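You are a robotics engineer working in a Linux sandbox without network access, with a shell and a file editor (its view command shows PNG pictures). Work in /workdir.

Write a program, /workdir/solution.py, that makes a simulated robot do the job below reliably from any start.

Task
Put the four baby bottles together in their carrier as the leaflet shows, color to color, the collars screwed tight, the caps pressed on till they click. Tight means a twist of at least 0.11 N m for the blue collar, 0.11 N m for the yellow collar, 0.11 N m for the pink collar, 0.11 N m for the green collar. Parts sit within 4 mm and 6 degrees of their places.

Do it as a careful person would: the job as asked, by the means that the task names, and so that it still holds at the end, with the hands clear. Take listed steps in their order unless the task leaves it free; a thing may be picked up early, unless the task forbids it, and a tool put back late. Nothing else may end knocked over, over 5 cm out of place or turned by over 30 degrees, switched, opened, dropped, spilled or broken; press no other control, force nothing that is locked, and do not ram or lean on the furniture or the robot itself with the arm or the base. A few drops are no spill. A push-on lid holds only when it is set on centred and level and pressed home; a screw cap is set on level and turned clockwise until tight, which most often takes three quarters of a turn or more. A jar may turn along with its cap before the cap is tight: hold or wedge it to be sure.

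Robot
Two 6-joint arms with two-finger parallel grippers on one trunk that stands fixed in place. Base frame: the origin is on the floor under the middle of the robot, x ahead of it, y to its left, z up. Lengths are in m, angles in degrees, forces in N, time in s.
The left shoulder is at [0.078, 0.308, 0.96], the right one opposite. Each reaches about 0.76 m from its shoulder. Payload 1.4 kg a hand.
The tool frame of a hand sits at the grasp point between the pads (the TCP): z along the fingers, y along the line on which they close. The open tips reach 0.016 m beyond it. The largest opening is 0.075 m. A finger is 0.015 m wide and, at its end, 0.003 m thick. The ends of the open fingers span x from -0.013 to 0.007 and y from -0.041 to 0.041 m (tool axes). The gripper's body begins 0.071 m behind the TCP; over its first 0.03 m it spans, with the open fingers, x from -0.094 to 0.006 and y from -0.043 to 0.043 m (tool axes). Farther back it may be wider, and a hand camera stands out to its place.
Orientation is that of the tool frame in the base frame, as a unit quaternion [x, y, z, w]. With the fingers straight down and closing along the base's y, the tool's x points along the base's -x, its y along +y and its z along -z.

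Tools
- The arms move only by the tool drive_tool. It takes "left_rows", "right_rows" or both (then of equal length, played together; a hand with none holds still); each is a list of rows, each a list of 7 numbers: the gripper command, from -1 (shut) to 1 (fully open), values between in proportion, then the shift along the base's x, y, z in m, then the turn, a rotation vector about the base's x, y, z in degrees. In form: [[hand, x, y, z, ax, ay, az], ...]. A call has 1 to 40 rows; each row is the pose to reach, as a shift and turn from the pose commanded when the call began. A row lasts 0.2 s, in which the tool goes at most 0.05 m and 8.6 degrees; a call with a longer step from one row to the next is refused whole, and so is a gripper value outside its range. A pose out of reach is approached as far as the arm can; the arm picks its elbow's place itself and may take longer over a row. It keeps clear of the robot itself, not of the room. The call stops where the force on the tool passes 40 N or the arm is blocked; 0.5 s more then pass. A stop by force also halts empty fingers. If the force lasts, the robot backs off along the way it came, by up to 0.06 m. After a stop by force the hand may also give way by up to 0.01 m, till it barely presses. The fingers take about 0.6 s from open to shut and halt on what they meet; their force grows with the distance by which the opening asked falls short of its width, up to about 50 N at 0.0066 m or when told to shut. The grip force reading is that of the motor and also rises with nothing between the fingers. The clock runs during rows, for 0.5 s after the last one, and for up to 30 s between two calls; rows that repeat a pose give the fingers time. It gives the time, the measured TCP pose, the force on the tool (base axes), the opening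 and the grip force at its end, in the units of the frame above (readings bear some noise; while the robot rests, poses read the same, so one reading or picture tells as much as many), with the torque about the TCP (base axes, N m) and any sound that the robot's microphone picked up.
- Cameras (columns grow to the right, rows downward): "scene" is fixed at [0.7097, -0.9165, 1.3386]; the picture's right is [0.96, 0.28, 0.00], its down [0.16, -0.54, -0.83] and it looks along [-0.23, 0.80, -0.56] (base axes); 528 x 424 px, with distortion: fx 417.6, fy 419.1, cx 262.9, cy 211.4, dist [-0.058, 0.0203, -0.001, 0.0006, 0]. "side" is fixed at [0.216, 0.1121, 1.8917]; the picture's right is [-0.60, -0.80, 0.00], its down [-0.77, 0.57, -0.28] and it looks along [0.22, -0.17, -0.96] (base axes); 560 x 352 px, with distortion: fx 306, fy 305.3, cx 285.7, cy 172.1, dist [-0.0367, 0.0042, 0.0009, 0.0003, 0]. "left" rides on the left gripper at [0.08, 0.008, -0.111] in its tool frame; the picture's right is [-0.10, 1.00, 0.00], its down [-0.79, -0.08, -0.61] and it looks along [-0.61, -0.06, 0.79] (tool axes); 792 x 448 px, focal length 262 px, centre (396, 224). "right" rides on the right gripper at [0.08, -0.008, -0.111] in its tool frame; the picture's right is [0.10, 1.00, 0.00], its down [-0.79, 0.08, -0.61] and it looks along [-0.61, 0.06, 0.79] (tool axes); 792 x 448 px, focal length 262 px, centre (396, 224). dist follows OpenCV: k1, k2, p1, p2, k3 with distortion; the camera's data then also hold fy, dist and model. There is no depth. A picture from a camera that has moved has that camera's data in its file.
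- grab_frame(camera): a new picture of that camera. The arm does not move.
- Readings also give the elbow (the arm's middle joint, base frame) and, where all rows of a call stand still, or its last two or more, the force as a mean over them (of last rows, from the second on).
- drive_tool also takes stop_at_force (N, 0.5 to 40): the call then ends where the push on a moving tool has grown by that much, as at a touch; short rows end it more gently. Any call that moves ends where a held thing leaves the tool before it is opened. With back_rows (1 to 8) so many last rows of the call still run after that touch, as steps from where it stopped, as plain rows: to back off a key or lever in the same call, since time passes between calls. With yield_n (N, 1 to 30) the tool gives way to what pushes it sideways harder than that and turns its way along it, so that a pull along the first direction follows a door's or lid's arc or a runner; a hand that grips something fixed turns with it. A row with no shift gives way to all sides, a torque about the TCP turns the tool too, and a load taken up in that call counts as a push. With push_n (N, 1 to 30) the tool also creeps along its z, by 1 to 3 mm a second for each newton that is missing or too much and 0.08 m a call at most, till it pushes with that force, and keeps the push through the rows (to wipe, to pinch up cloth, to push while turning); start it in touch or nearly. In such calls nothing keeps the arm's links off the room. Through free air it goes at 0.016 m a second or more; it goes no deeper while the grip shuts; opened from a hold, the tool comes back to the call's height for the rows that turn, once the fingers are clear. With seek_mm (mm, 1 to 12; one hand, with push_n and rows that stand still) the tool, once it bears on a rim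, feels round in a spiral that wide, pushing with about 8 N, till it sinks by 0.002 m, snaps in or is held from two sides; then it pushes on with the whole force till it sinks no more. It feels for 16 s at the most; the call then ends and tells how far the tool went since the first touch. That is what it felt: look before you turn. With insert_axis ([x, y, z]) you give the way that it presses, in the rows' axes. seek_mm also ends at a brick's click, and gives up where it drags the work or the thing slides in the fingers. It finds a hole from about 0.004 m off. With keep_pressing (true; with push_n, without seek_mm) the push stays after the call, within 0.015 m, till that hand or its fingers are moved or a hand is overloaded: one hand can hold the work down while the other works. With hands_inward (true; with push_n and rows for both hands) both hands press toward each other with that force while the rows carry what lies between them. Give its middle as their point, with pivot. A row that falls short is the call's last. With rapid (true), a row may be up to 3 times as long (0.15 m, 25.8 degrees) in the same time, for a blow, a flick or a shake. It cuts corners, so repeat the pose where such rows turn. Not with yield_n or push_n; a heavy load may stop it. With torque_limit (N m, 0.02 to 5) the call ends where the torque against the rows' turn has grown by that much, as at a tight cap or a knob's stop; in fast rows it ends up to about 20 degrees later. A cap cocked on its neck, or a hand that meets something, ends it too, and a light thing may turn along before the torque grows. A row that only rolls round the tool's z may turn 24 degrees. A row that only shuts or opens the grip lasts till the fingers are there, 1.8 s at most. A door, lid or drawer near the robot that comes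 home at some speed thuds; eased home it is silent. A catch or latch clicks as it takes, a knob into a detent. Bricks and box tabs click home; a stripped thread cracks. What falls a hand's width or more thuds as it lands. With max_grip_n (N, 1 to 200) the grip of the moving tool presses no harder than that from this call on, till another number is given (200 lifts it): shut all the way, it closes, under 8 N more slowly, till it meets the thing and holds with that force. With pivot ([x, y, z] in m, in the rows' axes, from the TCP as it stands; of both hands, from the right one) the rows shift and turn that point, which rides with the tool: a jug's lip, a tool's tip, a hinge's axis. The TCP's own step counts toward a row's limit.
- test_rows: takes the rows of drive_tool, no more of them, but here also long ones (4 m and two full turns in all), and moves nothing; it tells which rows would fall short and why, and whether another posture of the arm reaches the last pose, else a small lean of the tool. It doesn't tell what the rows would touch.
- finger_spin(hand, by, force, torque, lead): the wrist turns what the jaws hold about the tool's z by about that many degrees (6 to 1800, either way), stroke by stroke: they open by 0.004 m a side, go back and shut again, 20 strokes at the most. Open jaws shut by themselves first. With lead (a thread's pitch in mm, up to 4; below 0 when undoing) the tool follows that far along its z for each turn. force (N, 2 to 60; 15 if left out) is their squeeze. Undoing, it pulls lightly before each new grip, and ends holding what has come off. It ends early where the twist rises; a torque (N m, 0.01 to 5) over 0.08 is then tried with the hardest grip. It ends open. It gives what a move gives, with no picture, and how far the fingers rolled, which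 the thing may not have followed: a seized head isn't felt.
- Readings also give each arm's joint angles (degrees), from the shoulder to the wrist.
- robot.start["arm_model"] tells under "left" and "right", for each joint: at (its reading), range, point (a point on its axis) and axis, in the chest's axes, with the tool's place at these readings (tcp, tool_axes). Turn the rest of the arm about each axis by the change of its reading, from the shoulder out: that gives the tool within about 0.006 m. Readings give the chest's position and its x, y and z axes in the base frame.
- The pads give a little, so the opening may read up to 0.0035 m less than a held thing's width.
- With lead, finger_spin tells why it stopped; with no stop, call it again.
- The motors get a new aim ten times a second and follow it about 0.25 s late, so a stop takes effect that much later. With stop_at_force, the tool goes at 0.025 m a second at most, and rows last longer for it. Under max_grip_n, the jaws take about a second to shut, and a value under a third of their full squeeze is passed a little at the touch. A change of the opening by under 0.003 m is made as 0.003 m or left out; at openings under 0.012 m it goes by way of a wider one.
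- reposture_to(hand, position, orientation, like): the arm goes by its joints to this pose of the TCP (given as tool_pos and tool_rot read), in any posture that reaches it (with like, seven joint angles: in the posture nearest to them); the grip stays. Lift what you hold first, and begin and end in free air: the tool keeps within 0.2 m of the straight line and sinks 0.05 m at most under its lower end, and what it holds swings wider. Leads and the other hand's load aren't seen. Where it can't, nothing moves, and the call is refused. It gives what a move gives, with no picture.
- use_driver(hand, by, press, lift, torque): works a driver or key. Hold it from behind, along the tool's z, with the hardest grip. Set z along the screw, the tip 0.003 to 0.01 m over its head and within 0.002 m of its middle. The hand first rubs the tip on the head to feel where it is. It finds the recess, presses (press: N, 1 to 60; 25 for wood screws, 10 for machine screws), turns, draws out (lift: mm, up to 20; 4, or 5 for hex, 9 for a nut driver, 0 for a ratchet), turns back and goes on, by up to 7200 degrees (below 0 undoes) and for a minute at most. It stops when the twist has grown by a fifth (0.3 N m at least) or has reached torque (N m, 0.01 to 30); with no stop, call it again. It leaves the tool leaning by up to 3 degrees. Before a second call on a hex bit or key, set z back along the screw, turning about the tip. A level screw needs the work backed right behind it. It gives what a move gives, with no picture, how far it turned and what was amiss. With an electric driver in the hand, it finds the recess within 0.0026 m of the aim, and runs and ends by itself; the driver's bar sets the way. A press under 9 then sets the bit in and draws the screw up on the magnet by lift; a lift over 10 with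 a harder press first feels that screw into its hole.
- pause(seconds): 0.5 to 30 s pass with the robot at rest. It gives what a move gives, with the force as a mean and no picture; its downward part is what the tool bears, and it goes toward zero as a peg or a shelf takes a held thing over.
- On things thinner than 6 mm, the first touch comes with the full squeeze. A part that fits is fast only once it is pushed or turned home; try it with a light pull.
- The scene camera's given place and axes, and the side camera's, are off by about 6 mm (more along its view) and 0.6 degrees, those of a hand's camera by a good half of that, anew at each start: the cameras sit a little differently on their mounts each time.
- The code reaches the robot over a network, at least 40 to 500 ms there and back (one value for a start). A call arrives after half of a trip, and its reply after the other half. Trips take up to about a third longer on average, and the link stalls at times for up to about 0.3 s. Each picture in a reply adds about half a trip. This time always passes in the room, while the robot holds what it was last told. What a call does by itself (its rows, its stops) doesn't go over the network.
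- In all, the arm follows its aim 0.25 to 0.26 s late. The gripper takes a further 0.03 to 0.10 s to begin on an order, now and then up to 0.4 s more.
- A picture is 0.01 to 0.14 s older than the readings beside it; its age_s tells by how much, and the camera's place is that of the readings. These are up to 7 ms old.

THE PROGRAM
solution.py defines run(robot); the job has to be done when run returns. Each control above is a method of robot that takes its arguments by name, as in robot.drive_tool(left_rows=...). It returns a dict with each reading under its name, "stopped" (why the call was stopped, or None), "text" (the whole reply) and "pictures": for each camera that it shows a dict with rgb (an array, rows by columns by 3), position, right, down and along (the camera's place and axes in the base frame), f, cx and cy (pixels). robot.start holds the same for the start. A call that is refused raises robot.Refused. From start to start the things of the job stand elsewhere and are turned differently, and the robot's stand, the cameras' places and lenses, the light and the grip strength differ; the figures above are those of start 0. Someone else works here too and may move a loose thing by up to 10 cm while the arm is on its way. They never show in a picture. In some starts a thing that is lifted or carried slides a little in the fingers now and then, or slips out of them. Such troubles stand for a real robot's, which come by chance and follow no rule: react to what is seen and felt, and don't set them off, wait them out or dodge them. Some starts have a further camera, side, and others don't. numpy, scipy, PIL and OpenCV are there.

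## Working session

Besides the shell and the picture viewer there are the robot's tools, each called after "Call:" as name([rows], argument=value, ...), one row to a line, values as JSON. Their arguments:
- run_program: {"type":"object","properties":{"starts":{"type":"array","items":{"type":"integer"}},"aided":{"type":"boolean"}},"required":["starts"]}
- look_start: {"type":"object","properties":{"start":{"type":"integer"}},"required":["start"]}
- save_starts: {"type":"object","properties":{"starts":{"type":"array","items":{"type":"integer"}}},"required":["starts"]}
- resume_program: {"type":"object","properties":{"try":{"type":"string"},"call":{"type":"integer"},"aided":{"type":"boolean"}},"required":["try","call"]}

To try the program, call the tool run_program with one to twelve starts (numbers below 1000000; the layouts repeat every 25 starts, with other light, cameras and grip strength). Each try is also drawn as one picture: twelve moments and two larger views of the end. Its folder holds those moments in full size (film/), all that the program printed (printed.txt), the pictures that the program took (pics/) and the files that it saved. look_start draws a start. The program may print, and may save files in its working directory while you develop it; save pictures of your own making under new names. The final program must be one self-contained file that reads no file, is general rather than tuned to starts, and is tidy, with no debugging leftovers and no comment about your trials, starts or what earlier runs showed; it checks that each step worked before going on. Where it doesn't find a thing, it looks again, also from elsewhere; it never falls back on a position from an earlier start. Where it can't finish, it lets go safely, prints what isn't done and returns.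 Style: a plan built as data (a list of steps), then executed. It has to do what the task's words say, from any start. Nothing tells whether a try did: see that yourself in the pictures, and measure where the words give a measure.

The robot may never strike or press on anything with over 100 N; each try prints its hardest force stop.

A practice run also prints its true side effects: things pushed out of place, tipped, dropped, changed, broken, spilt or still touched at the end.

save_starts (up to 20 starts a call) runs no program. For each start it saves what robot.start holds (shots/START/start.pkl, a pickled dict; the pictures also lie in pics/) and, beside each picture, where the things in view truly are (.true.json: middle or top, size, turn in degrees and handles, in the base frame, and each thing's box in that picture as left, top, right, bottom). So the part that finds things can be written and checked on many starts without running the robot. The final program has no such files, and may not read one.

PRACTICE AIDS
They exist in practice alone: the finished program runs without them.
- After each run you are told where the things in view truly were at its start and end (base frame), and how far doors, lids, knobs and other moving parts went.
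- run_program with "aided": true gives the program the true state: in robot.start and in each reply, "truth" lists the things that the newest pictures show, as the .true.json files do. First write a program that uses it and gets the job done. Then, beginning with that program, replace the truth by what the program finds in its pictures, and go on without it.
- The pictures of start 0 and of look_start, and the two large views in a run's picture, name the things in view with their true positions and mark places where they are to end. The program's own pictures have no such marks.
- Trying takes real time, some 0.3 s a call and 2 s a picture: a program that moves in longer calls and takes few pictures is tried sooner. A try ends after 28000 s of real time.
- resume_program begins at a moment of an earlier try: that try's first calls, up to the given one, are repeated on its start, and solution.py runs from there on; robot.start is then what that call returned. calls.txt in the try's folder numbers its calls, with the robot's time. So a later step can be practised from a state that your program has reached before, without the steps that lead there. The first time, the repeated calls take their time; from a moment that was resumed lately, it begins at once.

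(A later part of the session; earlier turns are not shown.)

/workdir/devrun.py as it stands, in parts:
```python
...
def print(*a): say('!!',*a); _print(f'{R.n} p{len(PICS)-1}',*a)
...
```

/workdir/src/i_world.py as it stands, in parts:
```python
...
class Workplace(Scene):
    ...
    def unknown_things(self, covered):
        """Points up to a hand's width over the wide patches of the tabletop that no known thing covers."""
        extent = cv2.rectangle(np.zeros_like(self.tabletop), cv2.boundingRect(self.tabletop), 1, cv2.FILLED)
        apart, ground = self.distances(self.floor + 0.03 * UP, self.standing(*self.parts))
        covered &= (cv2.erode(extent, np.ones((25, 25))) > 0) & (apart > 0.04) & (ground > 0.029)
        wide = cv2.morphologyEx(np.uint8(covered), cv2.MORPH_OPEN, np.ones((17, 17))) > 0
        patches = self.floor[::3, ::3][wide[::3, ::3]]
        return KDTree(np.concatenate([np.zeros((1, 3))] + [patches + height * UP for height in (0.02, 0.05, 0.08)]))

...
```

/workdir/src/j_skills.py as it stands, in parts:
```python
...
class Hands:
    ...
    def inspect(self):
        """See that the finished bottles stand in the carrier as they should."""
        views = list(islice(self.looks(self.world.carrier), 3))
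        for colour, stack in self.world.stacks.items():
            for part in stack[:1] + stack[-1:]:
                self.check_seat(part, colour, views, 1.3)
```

```bash
cd /workdir && cat src/h_moves.py src/k_run.py; cat ck.py
```

```text
# ---------------------------------------------------------------- grasps

# Where the fingers take each kind: its width there, the lowest and the highest reach of the tips, how far they
# pass its axis when they come from the side (mm), and a cost.
ZONES = {"bottle": ((52.8, 66, 84, 8, 0), (52.8, 44, 60, 8, 0.1), (52.8, 12, 30, 8, 1.5), (37, 105, 117, 8, 0.6)),
         "tube": ((19.6, 104.3, 113, 8, 0), (36.2, 94, 106, 8, 0.8),
                  (7.6, 45, 62, 8, 2.5), (7.6, 47, 64, 4, 3.2), (7.6, 20, 36, 3, 5)),
         "nipple": ((27.8, 6.5, 17, 8, 0), (10.8, 30, 41, 8, 1.5), (10.8, 30, 41, 4, 2.2)),
         "collar": ((48.5, 2.5, 16, 8, 0),),
         "cap": ((45.5, 16, 40, 8, 0),),
         "well": ((63.4, 5, 26, 8, 0),)}
SPINS = turn(2, np.arange(0, 360, 10) * DEG)
GAPS = (0.008, 0.0045)
STEEPEST = 0.8
HAND_BALLS = np.array(BALLS[6]) * MM


@dataclass
class Grasp:
    """The tool's pose in the axes of the thing that it holds, the thing's width there, and a cost."""
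    pose: np.ndarray
    width: float
    cost: float = 0.0


def leaning(lean, height, depth=8 * MM):
    """The tool astride a round thing's axis, leaning from it (degrees), with the tips' middle at a height."""
    tips = shift(depth * np.sin(lean * DEG), 0, height) @ turn(1, np.pi - lean * DEG)
    return tips @ shift(-0.4 * MM, 0, -16.5 * MM)


@cache
def grasps_of(kind):
    """The grasps at which the hand touches a thing with its pads alone."""
    shape, grasps = SHAPES[kind], []
    if kind == "carrier":
        fingers = np.concatenate([(FINGER_POINTS + [0, FULL_OPEN / 2, 0]) * [1, side, 1] for side in (-1, 1)])
        grasps = [Grasp(shift(*place) @ spin @ grasp.pose, grasp.width, grasp.cost + 12 * abs(place[0]))
                  for place, spin, grasp in product(shape.places, SPINS, grasps_of("well")) if grasp.pose[2, 2] < -0.75]
        return [grasp for grasp in grasps if shape.distance(apply(grasp.pose, fingers)).min() > 3.5 * MM]
    for (width, low, high, depth, cost), lean in product(ZONES[kind], np.r_[-172.5:181:7.5]):
        corner = 5.9 * abs(np.sin(lean * DEG))
        pose = leaning(lean, (low + corner if abs(lean) <= 90 else high - corner) * MM, depth * MM)
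        pad = np.stack(np.meshgrid(np.arange(-54, 7, 1.5), width / 2, np.arange(-38, 17, 1.5)), -1).reshape(-1, 3)
        pad = pad[pad[:, 0] > np.interp(pad[:, 2], (-38, -12, 16.5), (-54, -30, -5.5))] * MM
        if (shape.distance(apply(pose, pad)).min() > -0.6 * MM
                and (shape.distance(apply(pose, HAND_BALLS[:, :3])) - HAND_BALLS[:, 3]).min() > 5 * MM):
            hidden = (lean < 0) * (1.0 if kind == "cap" else 0.3)
            grasps.append(Grasp(pose, width * MM, cost + 0.5 * (min(abs(lean), 90) / 45) ** 2 + hidden))
    return grasps


def spun(kind, pose):
    """The poses that are the same to a thing: a round part may be turned about its axis."""
    if kind not in PARTS:
        return pose[None]
    return pose @ turn(2, np.arctan2(-pose[2, 1], -pose[2, 0]) * (abs(pose[2, 2]) < 0.9999)) @ SPINS


def present_grasp(arm):
    """The grasp with which an arm holds its load, spun like those of grasps_of()."""
    pose = invert(arm.hold)
    return Grasp(turn(2, np.arctan2(pose[0, 1], pose[1, 1]) * (arm.load.kind in PARTS)) @ pose, arm.width)


@dataclass
class Spot:
    """Where a thing lies or is to go: a pose on a base (or in the room), and how deep it sits there."""
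    offset: np.ndarray
    base: list = ()
    depth: float = 0.03

    @property
    def pose(self):
        return self.base[0].pose @ self.offset if self.base else self.offset


@dataclass
class Stop:
    """A pose at which the fingers shut or open, and the straight lane between it and free air."""
    pose: np.ndarray
    opening: float
    cost: float
    lane: np.ndarray = None

    @property
    def hover(self):
        return nudged(self.pose, self.lane)


@dataclass
class Move:
    """How an arm takes a thing, and what it costs to bring it to a spot."""
    arm: Arm
    thing: Thing
    grasp: Grasp
    stop: Stop
    cost: float


def joint_spare(margin):
    """The room to ask of the joints where the hand is asked to keep a margin."""
    return max(margin, 0) / MM * 0.8 * DEG


def reach_costs(scene, arm, poses, margin):
    """Joint angles for tool poses and how awkward they are; endless if out of reach or in the table."""
    q, room = arm.solve(poses)
    lowest = (poses[..., 2, :3] @ HAND_BALLS[:, :3].T - HAND_BALLS[:, 3]).min(-1) + poses[..., 2, 3]
    cost = (2 * (1 - np.minimum(room / (10 * DEG), 1)) ** 2 + 6 * poses[..., 2, 1] ** 2
            + 0.15 * (q[..., 4] ** 2 + 0.4 * q[..., 5] ** 2))
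    for hover in arm.shunned:
        cost += 1.5 * ((np.abs(poses - hover)[..., :3, :3].max((-2, -1)) < 0.25)
                       & (np.linalg.norm((poses - hover)[..., :2, 3], axis=-1) < 0.025))
    fit = (room > joint_spare(margin)) & (np.abs(poses[..., 2, 1]) < STEEPEST) & (poses[..., 2, 2] < 0.1)
    return q, np.where(fit & (lowest > scene.table), cost, np.inf)


def holding_costs(scene, arm, spot, poses, margin):
    """Like reach_costs() at a spot; on a base, the arm has to reach the top of the way in as well."""
    q, costs = reach_costs(scene, arm, poses, margin)
    if spot.base:
        room = arm.solve(shift(*spot.pose[:3, 2] * (spot.depth + 7 * MM)) @ poses)[1]
        costs += np.where(room > joint_spare(margin), 1.5 * (1 - np.minimum(room / (7 * DEG), 1)) ** 2, np.inf)
    return q, costs


def stops_at(scene, arm, thing, spot, grasp, margin):
    """The ways to hold a thing at a spot with one grasp, cheapest first; their lanes are not yet tried."""
    poses = spun(thing.kind, spot.pose) @ grasp.pose
    q, costs = holding_costs(scene, arm, spot, poses, margin)
    fit, stops = np.isfinite(costs), []
    for k, gap in enumerate(GAPS):
        if fit.any():
            opening = min(grasp.width + 2 * gap, FULL_OPEN)
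            clear, ground = scene.clearance(arm, q[fit], opening, thing, spot.base)
            cost = costs[fit] + 3 * (1 - np.minimum(clear / 0.014, 1)) ** 2 + 0.6 * k
            good = (clear > margin) & (ground > min(margin, 1.2 * MM) - 2 * MM * (arm.load is thing))
            stops += [Stop(tool, opening, value) for tool, value in zip(poses[fit][good], cost[good])]
            fit[fit] = (clear < 0.011) & (clear > margin - 4 * MM) | (ground < 1.2 * MM) & (ground > -2 * MM)
    return sorted(stops, key=attrgetter("cost"))


def with_lane(scene, arm, thing, spot, stops, margin):
    """The first of the stops with a lane that is clear for the open hand and for the thing, or None."""
    steps, pose = np.arange(0, 0.19, 0.008), spot.pose
    for stop in stops[:6]:
        inward = unit((arm.root[:3, 3] - stop.pose[:3, 3]) * [1, 1, 0])
        for way in [pose[:3, 2]] if spot.base else [UP, unit(UP + 0.35 * inward), unit(UP - stop.pose[:3, 2])]:
            moves = shift(*np.outer(way, steps))
            q, room = arm.solve(moves @ stop.pose)
            clear, ground = scene.clearance(arm, q, stop.opening, thing, spot.base)
            load, below = scene.load_clearance(thing, moves @ pose, spot.base)
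            good = (room > joint_spare(margin)) & (clear > margin)
            good &= load > np.clip(load[0], -3 * MM, 3 * MM) + min(margin, 0) - 1.2 * MM
            points, radii = arm_balls(arm.root, q, stop.opening)
            own = (thing.shape.distance(apply(invert(pose), points)) - radii).min(1)
            free = np.min([clear, ground, load, below, own], 0)
            ends = np.flatnonzero(np.logical_and.accumulate(good) & (steps >= spot.depth) & (free > 0.008))
            if len(ends):
                end = ends[np.argmax(np.minimum(free[ends], 0.02) - 0.1 * steps[ends])]
                return replace(stop, lane=way * steps[end])
    return None


def stop_at(scene, arm, thing, spot, grasp, margin):
    return with_lane(scene, arm, thing, spot, stops_at(scene, arm, thing, spot, grasp, margin), margin)


def squashes(kind, pose, grasp):
    """A nipple gives in a grip on its dome unless it stands flat on its mouth."""
    return kind == "nipple" and grasp.width > 20 * MM and pose[2, 2] < np.cos(3 * DEG)


class End:
    """The ways to hold a thing at one end of a move, by arm and grasp; each is worked out when it is asked for."""

    def __init__(self, scene, thing, spot, margin):
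        self.arms, self.thing, grasps = scene.arms, thing, grasps_of(thing.kind)
        tools = spun(thing.kind, spot.pose) @ np.array([grasp.pose for grasp in grasps])[:, None]
        self.bounds = np.array([holding_costs(scene, arm, spot, tools, margin)[1].min(1) for arm in scene.arms])
        self.fees = [grasp.cost + 4 * squashes(thing.kind, spot.pose, grasp) for grasp in grasps]
        self.stops = cache(lambda a, g: stops_at(scene, scene.arms[a], thing, spot, grasps[g], margin))
        self.stop = cache(lambda a, g: with_lane(scene, scene.arms[a], thing, spot, self.stops(a, g), margin))


def least_costs(start, goal):
    """For each arm and grasp, what a move costs at the least."""
    return start.bounds + goal.bounds + start.fees


def cheapest_move(start, goal, limit=np.inf):
    """The cheapest way to bring a thing from one end to the other with a single grasp, or None."""
    grasps, bounds = grasps_of(start.thing.kind), least_costs(start, goal)
    best, evaluated = None, 0
    for a, g in zip(*np.unravel_index(np.argsort(bounds, axis=None), bounds.shape)):
        evaluated += best is not None
        if bounds[a, g] >= limit - 0.15 or evaluated > 40:
            break
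        picks, room = start.stops(a, g), limit - start.fees[g]
        places = picks and picks[0].cost + goal.bounds[a, g] < room and goal.stops(a, g)
        pick = places and picks[0].cost + places[0].cost < room and start.stop(a, g)
        place = pick and goal.stop(a, g)
        if place and pick.cost + place.cost < room:
            limit = start.fees[g] + pick.cost + place.cost
            best = Move(start.arms[a], start.thing, grasps[g], pick, limit)
    return best


# ---------------------------------------------------------------- places to put things down

LYING = {"bottle": 90, "tube": 81.9, "nipple": 108.6, "collar": 90, "cap": 93.4}


def reaches(scene, points):
    """How far points lie from the nearer and from the farther shoulder, seen from above."""
    return np.sort([np.linalg.norm(points[..., :2] - arm.root[:2, 3], axis=-1) for arm in scene.arms], axis=0)


def resting_spots(scene, thing, leaning_too=False):
    """Spots with room around them at which a part can stand or lie, or else topple, each with a cost."""
    if thing.kind == "carrier":
        return carrier_spots(scene, thing)
    parts, edges = scene.floor_room(thing)
    near, far = reaches(scene, scene.floor)
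    around = np.arange(12) * 30 * DEG
    tilts = [(LYING[thing.kind], around, thing.shape.reach, 0.5)]
    tilts += [(0, [0], thing.shape.radius, 0)] * (thing.kind != "tube")
    tilts += [(tilt, around, thing.shape.reach, cost) for tilt, cost in ((55, 5), (25, 8), (125, 8))] * leaning_too
    spots = []
    for tilt, headings, radius, extra in tilts:
        cost = (extra + 2 * np.maximum(1 - (parts - radius) / 0.05, 0) ** 2 + 20 * (near - 0.37) ** 2
                + 15 * np.maximum(far - 0.48, 0) ** 2 + 0.5 * np.maximum(1 - (edges - radius) / 0.03, 0) ** 2)
        cost[(parts < radius + 0.01) | (edges < radius + 0.004)] = np.inf
        turns = turn(2, headings) @ turn(1, tilt * DEG) @ shift(*-thing.shape.middle)
        for _ in range(10):
            cell = np.unravel_index(cost.argmin(), cost.shape)
            if np.isfinite(cost[cell]):
                poses = shift(*scene.floor[cell]) @ turns
                spots += [(cost[cell], Spot(nudged(pose, -scene.height_of(thing, pose) * UP))) for pose in poses]
                cost[np.linalg.norm(scene.floor - scene.floor[cell], axis=2) < 0.07] = np.inf
    return sorted(spots, key=itemgetter(0))


def carrier_costs(scene, carrier, poses):
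    """How awkward the work is with the carrier at these poses."""
    wells = apply(poses, carrier.shape.places)
    near, far = reaches(scene, wells)
    parts = scene.on_floor(scene.floor_room(carrier)[0], wells)
    return (600 * np.maximum(near - 0.41, 0) ** 2 + 300 * np.maximum(0.28 - near, 0) ** 2
            + 30 * np.maximum(far - 0.48, 0) ** 2 + 1500 * np.maximum(PLATFORM[0] + 0.12 - wells[..., 0], 0) ** 2
            + np.maximum(1 - (parts - 0.045) / 0.06, 0) ** 2).sum(-1)


def carrier_spots(scene, carrier):
    """Free spots on the table for the carrier, each with a cost."""
    x, y, spin = np.meshgrid(np.arange(0.26, 0.6, 0.008), np.arange(-0.25, 0.25, 0.008), np.arange(-120, 121, 6) * DEG)
    poses = (shift(x, y, scene.table) @ turn(2, spin + np.arctan2(*carrier.pose[1::-1, 0]))).reshape(-1, 4, 4)
    costs = 0.2 * np.abs(spin).ravel() + np.linalg.norm(poses[:, :2, 3] - carrier.pose[:2, 3], axis=1)
    room = np.minimum(*scene.floor_room(carrier, boards=True))
    for point in np.r_[carrier.shape.places, carrier.shape.rim[::3]]:
        free = scene.on_floor(room, apply(poses, point[None])[:, 0]) > 0.011
        poses, costs = poses[free], costs[free]
    costs += carrier_costs(scene, carrier, poses)
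    spots = []
    while len(spots) < 16 and np.isfinite(costs).any():
        best = costs.argmin()
        spots.append((costs[best], Spot(poses[best])))
        costs[np.linalg.norm(poses[:, :2, 3] - poses[best, :2, 3], axis=1)
              + 0.12 * np.linalg.norm(poses[:, :2, 0] - poses[best, :2, 0], axis=1) < 0.035] = np.inf
    return spots


def shunts(scene, start, goal, margin):
    """Moves of a part to resting spots, with what it will then cost to reach the goal; likeliest first."""
    options = []
    for cost, spot in resting_spots(scene, start.thing):
        between = End(scene, start.thing, spot, margin)
        cost += least_costs(start, between).min() + min(least_costs(between, goal).min(), 20)
        options.append((cost, spot, between))
    for cost, spot, between in sorted(options, key=itemgetter(0))[:40]:
        if np.isfinite(cost) and (move := cheapest_move(start, between)):
            onward = cheapest_move(between, goal)
            yield move, spot, onward.cost if onward else np.inf


# ---------------------------------------------------------------- the plan

@dataclass(frozen=True)
class Step:
    """A skill of Hands and what it is used on."""
    action: str
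    kind: str
    colour: str = ""

    def take(self, hands):
        getattr(hands, self.action)(*(self.kind, self.colour) if self.colour else ())

    def __str__(self):
        return " ".join(filter(None, (self.action, "the", self.colour, self.kind)))


# The leaflet's order. Within one kind of part the colours may come in any order.
PLAN = [
    Step("explore", "workplace"),
    Step("fetch", "carrier"),
    *(Step("put", kind, colour) for kind in ("bottle", "tube", "nipple") for colour in COLOURS),
    *(Step(action, "collar", colour) for colour in COLOURS for action in ("put", "screw")),
    *(Step(action, "cap", colour) for colour in COLOURS for action in ("put", "press")),
    Step("inspect", "bottles"),
]
TRIES = 14
MISHAPS = 60
# A fit that has too little to go by ends in a ValueError, which calls for a new look like any other failure.
TROUBLES = (Failed, ValueError)


class Job:
    """Takes the steps in their order; one that fails is tried again after the others of its kind."""

    def __init__(self, robot):
        self.hands = Hands(robot)
        self.taken, self.failures, self.cramped = set(), Counter(), Counter()

    def is_done(self, step):
        """Steps on a bottle count as done only as long as their part is known to be in place."""
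        if not step.colour:
            return step in self.taken
        part = self.hands.world.stacks[step.colour][PARTS.index(step.kind):][:1]
        return bool(part) and (step.action == "put" or part[0] in self.hands.world.fast)

    def next_step(self):
        due, colours = [], set()
        for step in PLAN:
            if not self.is_done(step) and step.colour not in colours:
                colours |= {step.colour} - {""}
                if self.failures[step] < TRIES:
                    due.append(step)
                elif step.action == "explore":
                    return None
        return min((step for step in due if step.kind == due[0].kind), key=self.failures.__getitem__, default=None)

    def work(self):
        hands, tangled, unsure = self.hands, False, False
        while self.failures.total() < MISHAPS:
            step = None
            try:
                if tangled:
                    hands.get_clear()
                if unsure and PLAN[0] in self.taken:
                    hands.world.review(hands.survey())
                tangled = unsure = False
                if not (step := self.next_step()):
                    return
                hands.margin = MARGINS[min(self.cramped[step], len(MARGINS) - 1)]
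                step.take(hands)
                self.taken.add(step)
            except TROUBLES as trouble:
                print(f"Could not {step or 'recover'}: {trouble}.")
                self.failures[step] += 1
                self.cramped[step] += isinstance(trouble, Cramped)
                if hands.out and not isinstance(trouble, Cramped):
                    hands.out.shunned.append(hands.goal)
                tangled = True
                unsure |= not isinstance(trouble, Hindered) or any(arm.load for arm in hands.arms)

    def finish(self):
        """Let go, take the hands out of the way and tell what is not done."""
        for action in (self.hands.get_clear, self.hands.park):
            with suppress(*TROUBLES):
                action()
        undone = [str(step) for step in PLAN if not self.is_done(step)]
        print("Not done: " + "; ".join(undone) + "." if undone else "All four bottles are put together.")


def run(robot):
    job = Job(robot)
    job.work()
    job.finish()
"""load checkpoints offline: L,H=load('026_start102',604)"""
import pickle,io,zlib,types,sys,os
import numpy as np
np.set_printoptions(precision=1,suppress=True,linewidth=190)
def lib():
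    m=types.ModuleType('lib'); sys.modules['lib']=m
    for f in sorted(os.listdir('/workdir/src')):
        if f[1]=='_' and f.endswith('.py'): exec(compile(open('/workdir/src/'+f).read(),'/workdir/src/'+f,'exec'),m.__dict__)
    return m
L=lib()
def load(run,n,robot=None):
    C=pickle.load(open(f'/workdir/runs/{run}/ckpt.pkl','rb'))
    class U(pickle.Unpickler):
        def persistent_load(s,k): return robot if k=='ROBOT' else getattr(L,k)
    return U(io.BytesIO(zlib.decompress(C[n]))).load()
def log(run): return pickle.load(open(f'/workdir/runs/{run}/log.pkl','rb'))
def views(run,H,idx):
    import glob,cv2
    P,R=log(run); arms={a.name:a for a in H.arms}
    F=sorted((f for f in glob.glob(f'/workdir/runs/{run}/pics/*.png') if not f.split('/')[-1].startswith('000_')),key=lambda f:int(f.split('/')[-1].split('_')[0]))[-len(P):]
    return [L.View(arms[P[i]['hand']],cv2.imread(F[i])[...,::-1].copy(),P[i]['focal'],np.array([395.5,223.5]),P[i]['angles'],P[i]['opening'],P[i]['pose']) for i in idx]
def overlay(V,things,centre,out,half=60,size=380,cols=4):
    import cv2
    from montage import montage
    ims=[]
    for v in V:
        c=v.project(centre[None])[0]; k=size/(2*half)
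        im=cv2.warpAffine(v.rgb[...,::-1],np.array([[k,0,size/2-k*c[0]],[0,k,size/2-k*c[1]]]),(size,size),flags=cv2.INTER_CUBIC)
        im=cv2.convertScaleAbs(im,alpha=1.5)
        for t in things:
            for a,b in (v.project(L.apply(t.pose,L.visible_contour(v,t,things)[0]))-c)*k+size/2:
                if abs(a)<9999 and abs(b)<9999: cv2.circle(im,(int(a),int(b)),1,(0,0,255),-1)
        ims.append(im)
    cv2.imwrite(out,montage(ims,cols))
```

```bash
cd /workdir && cat src/j_skills.py
```

```text
# ---------------------------------------------------------------- skills

# For the left arm (the right one mirrors them): the tool's position, heading, lean and roll.
SURVEY = (((0.30, 0.47, 0.95), 25, 0, 25), ((0.28, 0.51, 0.96), -25, 0, -35), ((0.42, 0.51, 1.06), 65, 25, 80),
          ((0.24, 0.30, 1.00), -20, 30, 95), ((0.34, 0.08, 0.97), -40, 40, 65), ((0.37, 0.21, 0.97), -100, 45, -30),
          ((0.41, 0.02, 0.96), -90, 20, -10), ((0.49, 0.31, 0.96), -30, 45, -30), ((0.45, 0.02, 1.02), -10, 25, -45),
          ((0.45, 0.05, 0.96), -5, 40, -30), ((0.31, 0.14, 0.98), -15, 45, -85), ((0.44, 0.35, 0.95), 5, 0, -65),
          ((0.40, 0.56, 0.96), 25, 10, -30), ((0.44, 0.58, 0.95), 0, 35, -5))
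SQUEEZE = {"carrier": 45, "bottle": 15, "tube": 12, "nipple": 6, "collar": 15, "cap": 12}
# A part that stays so far over its seat (mm) has caught on something.
CAUGHT = {"bottle": 5, "tube": 14, "nipple": 5.5, "collar": 4, "cap": 2.8}
MARGINS = np.array([4, 2, 0.5, -1.5, -3]) * MM
STIR = np.linspace(0, 2 * np.pi, 9)
NOTCH = 6 * DEG
THREAD = 720 * DEG
TIGHT = 0.135
MOST_IDLE = 0.09
HARDEST = 60
SLIP = 12 * MM
PRESSES = (22, 31)


class Hands:
    """What the arms can do with the things. Only one arm at a time is away from its parking place."""

    def __init__(self, robot):
        self.arms = [Arm(robot, name) for name in ("left", "right")]
        self.world = Workplace(self.arms)
        self.out, self.goal, self.margin, self.surveys = None, None, MARGINS[0], 0
        self.doubts = Counter()

    # ------------------------------------------------------------ getting about and looking

    def park(self):
        if self.out:
            self.out.follow(self.world.route(self.out, self.out.parked, self.out.opening))
            self.out = None

    def travel(self, arm, pose, opening=None):
        if self.out is not arm:
            self.park()
        q, room = arm.solve(pose)
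        if room < -1 * DEG:
            raise Hindered(f"a pose is out of the {arm.name} arm's reach")
        self.out, self.goal = arm, pose
        arm.follow(self.world.route(arm, q, max(arm.opening, opening or 0)), opening=opening)

    def survey(self):
        """Pictures of the whole table from both hands, each time from somewhat other places."""
        views, random = [], np.random.default_rng(self.surveys)
        for arm in sorted(self.arms, key=lambda arm: arm is not self.out):
            for (x, y, z), yaw, pitch, roll in SURVEY:
                pose = tool_pose((x, y * arm.side, z), yaw * arm.side, pitch, roll * arm.side)
                aside = random.uniform([-0.03, -0.04, 0], [0.02, 0.04, 0.02])
                other = nudged(pose, aside, random.normal(0, 8 * DEG) * UP)
                with suppress(Hindered):
                    self.travel(arm, other if self.surveys and arm.solve(other)[1] > 3 * DEG else pose, FULL_OPEN)
                    views.append(arm.look())
        self.park()
        self.surveys += 1
        return views

    def looks(self, thing):
        """Pictures of a thing, each from a new side."""
        for arm in sorted(self.arms, key=lambda arm: arm is not self.out):
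            for pose in islice(self.world.viewpoints(arm, thing), 3):
                with suppress(Hindered):
                    self.travel(arm, pose, FULL_OPEN)
                    yield arm.look()

    def look_round(self, thing):
        """Find out from several sides just how a thing lies."""
        if not self.world.refit(thing, list(islice(self.looks(thing), 3))):
            raise Failed(f"the {thing} is not where it was")

    def check_seat(self, part, colour, views, leniency=1.0):
        """See that a part sits on its seat; while the views leave a doubt, look from other sides."""
        more = islice(self.looks(part), 3)
        while not self.world.sits(part, colour, views, leniency):
            if not (view := next(more, None)):
                raise Failed(f"the {part} does not sit right")
            views = views + [view]

    # ------------------------------------------------------------ mishaps

    def get_clear(self):
        """Draw back from whatever went wrong, and put down what is still held."""
        arm = self.out
        if arm and arm.load:
            arm.shut(SQUEEZE[arm.load.kind])
            if arm.opening < 3 * MM:
                arm.load.pose, arm.load = None, None
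        if arm:
            self.back_off(arm)
        if arm and arm.astray:
            arm.resync()
        if arm and arm.load:
            self.set_aside(arm)

    def back_off(self, arm):
        """Raise the hand till it has room; empty fingers open first."""
        if not arm.load and arm.grip == -1:
            arm.open_to(min(arm.opening + 0.012, FULL_OPEN))
        q, room = arm.solve(shift(z=np.arange(0, 0.15, 0.01)) @ arm.pose)
        reached = np.logical_and.accumulate(np.r_[True, room[1:] > -0.5 * DEG])
        top = np.minimum(self.world.travel_room(arm, q[reached], arm.opening), 0.015).argmax()
        if top:
            arm.follow(q[1:top + 1], 0.4)

    def set_aside(self, arm):
        """Put the load down wherever there is room, even if it cannot be seen well; failing that, straight below."""
        grasp = present_grasp(arm)
        for leaning_too, margin in product((False, True), MARGINS[::2]):
            for _, spot in resting_spots(self.world, arm.load, leaning_too):
                if stop := stop_at(self.world, arm, arm.load, spot, grasp, margin):
                    with suppress(Hindered):
                        self.travel(arm, stop.hover)
                        arm.slide(nudged(stop.pose, 0.01 * unit(stop.lane)), 0.3)
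                        arm.slide(stop.pose, 0.12, learn=False)
                        return self.release(arm, stop, stop.pose @ arm.hold)
        q, room = arm.solve(shift(z=-np.arange(0, 0.4, 0.004)) @ arm.pose)
        free = np.logical_and.accumulate((room > 0) & (self.world.travel_room(arm, q, arm.opening) > 0))
        arm.follow(q[:max(free.sum(), 1)], 0.3)
        self.release(arm, Stop(arm.pose, min(arm.width + 0.016, FULL_OPEN), 0, 0.03 * UP), arm.pose @ arm.hold)

    # ------------------------------------------------------------ picking and placing

    def ends(self, thing, spot):
        return End(self.world, thing, spot, self.margin)

    def take(self, move):
        """Look at a thing from close by, grip it and lift it.

        The more often the near view has been at odds with those from all round, the more it is trusted."""
        arm, thing, stop, world = move.arm, move.thing, move.stop, self.world
        self.travel(arm, stop.hover, stop.opening)
        hold, axis = invert(stop.pose) @ thing.pose, thing.pose[:3, 2].copy()
        clear = world.sight(thing, [arm.look()]) > (0.47 if thing.kind in PARTS else SEEN)
        pose = thing.pose @ invert(hold)
        moved, turned = np.linalg.norm((pose - stop.pose)[:3, 3]), angle_between(thing.pose[:3, 2], axis)
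        if max(moved / ((6 if clear else 3.5) * MM), turned / (6 * DEG)) > 1 + 0.5 * self.doubts[thing]:
            self.doubts[thing] += 1
            self.look_round(thing)
            raise Hindered(f"the {thing} lies a little differently")
        hover, near = nudged(pose, stop.lane), nudged(pose, 0.018 * unit(stop.lane))
        arm.follow(arm.line(hover) + arm.line(near, hover), 0.45)
        arm.settle(near, 1.5 * MM, tries=1, onward=pose)
        arm.slide(pose, 0.15)
        if arrived := np.linalg.norm(arm.settle(pose, 2.2 * MM, tries=1)) < 9 * MM:
            arm.shut(SQUEEZE[thing.kind])
        least = max(move.grasp.width - 7.5 * MM, 2.5 * MM) * (0.5 if thing.kind == "nipple" else 1)
        if not (arrived and least < arm.opening < move.grasp.width + 5 * MM):
            arm.open_to(stop.opening)
            arm.slide(hover, 0.4)
            self.look_round(thing)
            raise Hindered(f"the fingers did not get hold of the {thing}")
        arm.load, arm.width = thing, move.grasp.width
        arm.hold = arm.first_hold = shift(*(invert(arm.pose) @ pose)[:3, 3] * [1, 0, 1]) @ hold
        world.fast.discard(thing)
        del self.doubts[thing]
        arm.slide(hover, 0.4)
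        if thing.kind == "nipple" and 3 * MM < arm.opening < 0.82 * arm.width:
            raise Failed(f"the {thing} is squashed in the fingers")
        world.sight_load(arm, arm.look())

    def aim(self, arm, spot):
        """Look at the load and at what it goes onto, or at the carrier if that is hidden."""
        view = arm.look()
        self.world.sight_load(arm, view)
        if spot.base and self.world.sight(spot.base[0], [view], gone=FAINTLY_SEEN) < SEEN:
            self.world.sight(spot.base[-1], [view])

    def line_up(self, arm, spot):
        """Bring the load over a spot; returns the stop there and the load's turn about its axis."""
        for _ in range(3):
            stop = next(filter(None, (stop_at(self.world, arm, arm.load, spot, present_grasp(arm), margin)
                                      for margin in self.margin - np.array([0, 2, 4.5]) * MM)), None)
            if stop is None:
                raise Hindered(f"the {arm.load} cannot be set down as it is held")
            spin = invert(spot.pose) @ stop.pose @ arm.hold
            self.travel(arm, stop.hover)
            self.aim(arm, spot)
            change = invert(stop.pose) @ spot.pose @ spin @ invert(arm.hold)
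            if np.linalg.norm(change[:3, 3]) < 5 * MM and np.linalg.norm(rotvec_of(change)) < 4 * DEG:
                break
        return stop, spin

    def lay(self, arm, spot):
        """Set the load down at a spot and let go.

        On a bottle's neck it is aimed a little short, since the tool skids outward where the load catches.
        The camera is least sure of depth, so new tries vary that."""
        def tool(height):
            return nudged(spot.pose @ spin @ invert(arm.hold), unit(stop.lane) * height + beside)

        short = 2.2 * MM if spot.base and arm.load.kind in ("tube", "nipple", "collar") else 0.0
        for attempt, farther in enumerate(np.array([0, -1.8, 1.8, -3.6]) * MM):
            stop, spin = self.line_up(arm, spot)
            skid, depthwise = arm.skid(stop.pose), unit(np.cross(stop.pose[:3, 1], UP))
            beside = farther * depthwise * np.copysign(1, depthwise @ skid) - short * skid
            top = np.linalg.norm(stop.lane)
            entry = min(top, DEPTHS[arm.load.kind][1] * MM) if spot.base else 0.012
            arm.follow(arm.line(tool(top)) + arm.line(tool(entry), tool(top)), 0.35)
            if not spot.base:
                arm.settle(tool(entry), 1.5 * MM, tries=1, onward=tool(0))
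                arm.slide(tool(-2 * MM), 0.12, learn=False)
            if not spot.base or self.insert(arm, spot, tool, entry, attempt):
                return self.release(arm, stop, spot.pose @ spin)
            arm.slide(nudged(arm.pose, stop.lane), 0.3, learn=False)
            self.aim(arm, spot)
        raise Failed(f"the {arm.load} does not go onto its seat")

    def insert(self, arm, spot, tool, entry, attempt):
        """Lower the load onto its seat, stirring it a little where it catches; returns whether it got there."""
        def miss():
            pose = invert(spot.pose) @ arm.pose @ arm.hold
            return pose[2, 3] / MM, np.hypot(*pose[:2, 3]) / MM, angle_between(pose[:3, 2], UP) / DEG

        kind = arm.load.kind
        self.aim(arm, spot)
        arm.settle(tool(entry), tries=2, onward=tool(0))
        arm.slide(tool(-4 * MM), 0.12, learn=False)
        for radius in (1.5 * MM, 3 * MM):
            rise, aside, _ = miss()
            if rise > 2.2 and aside < 10:
                circle = shift(*radius * np.array([np.cos(STIR), np.sin(STIR)])) @ tool(-5 * MM)
                arm.follow(arm.solve(np.r_[circle, [tool(-5 * MM)]])[0], 0.04, learn=False)
        if miss()[0] > CAUGHT[kind]:
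            return False
        if kind == "tube":
            return True
        with suppress(Failed):
            self.aim(arm, spot)
        rise, aside, tilt = miss()
        return rise < CAUGHT[kind] + 3 and aside < 5 and tilt < (4 if kind == "cap" else 8) + attempt

    def release(self, arm, stop, pose):
        """Leave the load at a pose and draw back along the lane."""
        hover = nudged(arm.pose, stop.lane)
        arm.open_to(stop.opening)
        self.world.move(arm.load, pose)
        arm.load = None
        arm.slide(hover, 0.4)

    def shunt(self, move, spot):
        """Put a thing down somewhere else, and see how it came to rest."""
        self.take(move)
        self.lay(move.arm, spot)
        self.world.sight(move.thing, [move.arm.look()])
        self.world.set_down(move.thing)

    # ------------------------------------------------------------ working on a bottle

    def hover_over(self, arm, bottle, pose, opening):
        """Come to hover over a pose (the bottle's axes) and look at the bottle; returns the lane."""
        heights = np.arange(0.03, 0.075, 0.01)
        rooms = arm.solve(bottle.pose @ shift(z=heights) @ pose)[1]
        lane = heights[np.argmax(np.minimum(rooms, 3 * DEG) + 0.01 * heights)] * UP
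        self.travel(arm, nudged(bottle.pose @ pose, lane), opening)
        self.world.sight(bottle, [arm.look()])
        return lane

    def stroke(self, stack, pushes):
        """The arm, and the tool's poses on the bottle a notch apart, for the longest clockwise turn of a collar."""
        options, count = [], round(2 * np.pi / NOTCH)
        for arm, lean in product(self.arms, (0, 7.5, 15, 22.5)):
            grip = leaning(lean, (SEATS["collar"][1] + 3.5 + 3 * np.sin(lean * DEG)) * MM)
            poses = turn(2, -np.arange(count) * NOTCH) @ grip
            (q, room), (_, above), (sunk, _) = (arm.solve(stack[0].pose @ shift(z=z) @ poses) for z in (0, 0.03, -SLIP))
            clear = np.min(self.world.clearance(arm, q, 0.06, stack[-1], stack)
                           + self.world.clearance(arm, sunk, 0.05, stack[-1], stack)[:1], 0)
            good = (room > 3 * DEG) & (above > 0) & (clear > self.margin - 3 * MM)
            for push in pushes:
                good &= self.world.can_push(arm, stack[0].pose @ poses, 0.05, push)
            runs = [np.logical_and.accumulate(np.roll(good, -first)).sum() for first in range(count)]
            options.append((max(runs) - lean / 2, arm, np.roll(poses, -np.argmax(runs), 0)[:max(runs)]))
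        _, arm, poses = max(options, key=itemgetter(0))
        if len(poses) < 7:
            raise Cramped(f"no hand has room to turn the {stack[-1]}")
        return arm, poses

    def tighten(self, arm, poses, pushes):
        """Turn a collar stroke by stroke till its twist rises; returns that twist and the notch at which it ended.

        The first push keeps the bottle from turning along on the way, the second once the thread is used up."""
        turned, idle, twists = 0.0, [], []
        while True:
            arm.shut(HARDEST)
            if abs(arm.opening - 2 * SHAPES["collar"].radius) > 5 * MM:
                raise Failed("the fingers did not get hold of the collar")
            push, notch, twist, slipped = pushes[0], 0, 0.0, False
            arm.bear(poses[[0] * 4], np.outer([0.35, 0.7, 1, 1], push))
            while notch < len(poses) - 1 and twist < TIGHT and not slipped:
                late = turned > THREAD
                push, part = pushes[int(late)], poses[notch:notch + (7 if late or turned < THREAD / 3 else 12)]
                arm.bear(np.r_[part, part[-1:]], push)
                miss = (arm.pose - part[-1])[:3, 3]
                if np.hypot(*miss[:2]) > (15 if late else 10) * MM or abs(arm.moment[2]) > 0.5:
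                    raise Failed("the hand met something as it turned")
                slipped = -miss[2] > (SLIP if late else 0.75 * SLIP)
                notch, turned = notch + len(part) - 1, turned + (len(part) - 1) * NOTCH
                (twists if late else idle).append(arm.moment[2])
                twist = np.mean(twists[-3:]) - min(np.median(idle[:8]), MOST_IDLE) if len(twists) >= 3 else 0.0
            arm.bear(poses[[notch] * 4], np.outer([0.65, 0.3, 0, 0], push))
            arm.open_to(0.06)
            if twist >= TIGHT or turned > 2 * THREAD:
                return twist, notch
            arm.follow(arm.solve(poses[notch::-1])[0])

    # ------------------------------------------------------------ the steps of the plan

    def explore(self):
        """Calibrate the arms and find the things."""
        for arm in self.arms:
            arm.follow([arm.parked])
        views = self.survey()
        self.world.learn_room(views, calibrate(self.arms, views))

    def fetch(self):
        """Stand the carrier where both arms work on it well."""
        world = self.world
        if world.carrier.pose is None:
            raise Failed("the carrier is not to be seen")
        present = carrier_costs(world, world.carrier, world.carrier.pose[None])[0]
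        start = self.ends(world.carrier, Spot(world.carrier.pose))
        for cost, spot in carrier_spots(world, world.carrier):
            if cost < present - 1.5 and (move := cheapest_move(start, self.ends(world.carrier, spot))):
                return self.shunt(move, spot)
        if present > 8:
            raise Cramped("the carrier cannot be brought within reach")

    def put(self, kind, colour):
        """Put a part on its seat, if need be after laying it down in a handier way."""
        world, seat = self.world, self.world.seat(kind, colour)
        parts = [part for part in world.loose(kind, colour) if part.pose is not None]
        if not parts or world.carrier.pose is None:
            raise Failed(f"the {kind} or the carrier is not to be seen")
        pairs = [(self.ends(part, world.spot_of(part)), self.ends(part, seat)) for part in parts]
        move = None
        for pair in sorted(pairs, key=lambda pair: least_costs(*pair).min()):
            move = cheapest_move(*pair, move.cost if move else np.inf) or move
        if move is None or move.cost > 7:
            options = (option for pair in pairs for option in islice(shunts(world, *pair, self.margin), 8))
            first, spot, onward = min(options, key=lambda option: option[0].cost + min(option[2], 20),
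                                      default=(None, None, None))
            if first and (move is None or max(first.cost, onward) < move.cost - 1.5):
                self.shunt(first, spot)
                move = cheapest_move(self.ends(first.thing, world.spot_of(first.thing)), self.ends(first.thing, seat))
        if move is None:
            raise Cramped(f"no grasp brings the {kind} to its seat")
        self.take(move)
        move.arm.heard = ""
        self.lay(move.arm, seat)
        move.thing.clicked = move.arm.clicked
        self.check_seat(move.thing, colour, [move.arm.look()])
        world.stacks[colour].append(move.thing)

    def screw(self, kind, colour):
        """Screw a collar tight."""
        world, stack = self.world, self.world.stacks[colour]
        bottle, collar = stack[0], stack[-1]
        along = world.carrier.pose[:3, 0]
        pushes = (-20 * UP, -28 * UP + 6 * along * np.sign((world.carrier.middle - bottle.middle) @ along))
        arm, poses = self.stroke(stack, pushes)
        middle = len(poses) // 2
        lane = self.hover_over(arm, bottle, poses[middle], 0.06)
        poses = bottle.pose @ poses
        arm.slide(poses[middle], 0.3)
        arm.follow(arm.solve(poses[middle::-1])[0])
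        twist, notch = self.tighten(arm, poses, pushes)
        arm.follow(arm.solve(poses[np.linspace(notch, middle, abs(notch - middle) + 1).astype(int)])[0])
        arm.slide(nudged(poses[middle], lane), 0.4)
        if twist >= TIGHT:
            world.fast.add(collar)
        self.check_seat(collar, colour, [arm.look()])
        if twist < TIGHT:
            raise Hindered(f"the {kind} took a twist of only {twist:.2f} N m")

    def press(self, kind, colour):
        """Press on the middle of a cap with the fingertips till it clicks."""
        world, stack, options = self.world, self.world.stacks[colour], []
        bottle, cap = stack[0], stack[-1]
        for arm, lean in product(self.arms, np.arange(0, 38, 7.5)):
            poses = (shift(z=SEATS[kind][0] * MM + cap.shape.height) @ SPINS @ turn(1, np.pi - lean * DEG)
                     @ shift(-6 * MM * (lean > 0), 0, -16.5 * MM))
            costs = np.max([reach_costs(world, arm, bottle.pose @ shift(z=z) @ poses, self.margin)[1]
                            for z in (0, 0.03)], 0)
            clear = world.clearance(arm, arm.solve(bottle.pose @ poses)[0], 0.01, cap, stack)[0]
            costs += (lean / 30) ** 2 + np.where(clear > self.margin, 0, np.inf)
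            costs[~world.can_push(arm, bottle.pose @ poses, 0.01, -PRESSES[-1] * UP)] = np.inf
            options.append((costs.min(), arm, poses[costs.argmin()]))
        cost, arm, pose = min(options, key=itemgetter(0))
        if np.isinf(cost):
            raise Cramped(f"no hand has room to press the {cap}")
        lane = self.hover_over(arm, bottle, pose, 0.03)
        pose = bottle.pose @ pose
        arm.slide(nudged(pose, 8 * MM * UP), 0.35, opening=0.01)
        arm.settle(nudged(pose, 8 * MM * UP), 1.5 * MM, tries=1, onward=pose)
        arm.heard = ""
        arm.slide(pose, 0.1, learn=False)
        for force in PRESSES:
            arm.bear(np.array([pose] * 8), np.outer(np.minimum(np.linspace(0.3, 1.3, 8), 1), -force * UP))
            if arm.clicked or cap.clicked:
                world.fast.add(cap)
                break
        arm.bear(np.array([pose] * 4), np.outer([14, 7, 0, 0], -UP))
        arm.slide(nudged(pose, lane), 0.35, opening=0.06)
        if cap not in world.fast:
            self.look_round(stack.pop())
            raise Hindered(f"the {cap} did not click and has to be set on anew")
        self.check_seat(cap, colour, [arm.look()])

    def inspect(self):
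        """See that the finished bottles stand in the carrier as they should."""
        views = list(islice(self.looks(self.world.carrier), 3))
        for colour, stack in self.world.stacks.items():
            for part in stack[:1] + stack[-1:]:
                self.check_seat(part, colour, views, 1.3)
```

```bash
cd /workdir && python - <<'E'
from ed import sub
import inspect,ed
print(inspect.getsource(ed))
E
cp src/i_world.py tmp/i_world_p43.py
sed -i 's/apart, ground = self.distances(self.floor + 0.03 \* UP, self.standing(\*self.parts))/apart, ground = self.distances(self.floor + 0.03 * UP, self.standing())/; s/(apart > 0.04) \& (ground > 0.029)/(apart > 0.015) \& (ground > 0.029)/' src/i_world.py && grep -n "apart > 0.015" src/i_world.py && time OMP_NUM_THREADS=1 python t72.py
```

```text
def sub(f,a,b,n=1):
    s=open(f'src/{f}.py').read(); assert s.count(a)>=1,(f,a); assert n==0 or s.count(a)==n,(f,a,s.count(a)); open(f'src/{f}.py','w').write(s.replace(a,b))
def between(f,a,b,new):
    s=open(f'src/{f}.py').read(); i=s.index(a); j=s.index(b,i) if b else len(s); open(f'src/{f}.py','w').write(s[:i]+new+s[j:])

134:        covered &= (cv2.erode(extent, np.ones((25, 25))) > 0) & (apart > 0.015) & (ground > 0.029)
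real	0m18.926s
user	0m18.572s
sys	0m0.303s
```

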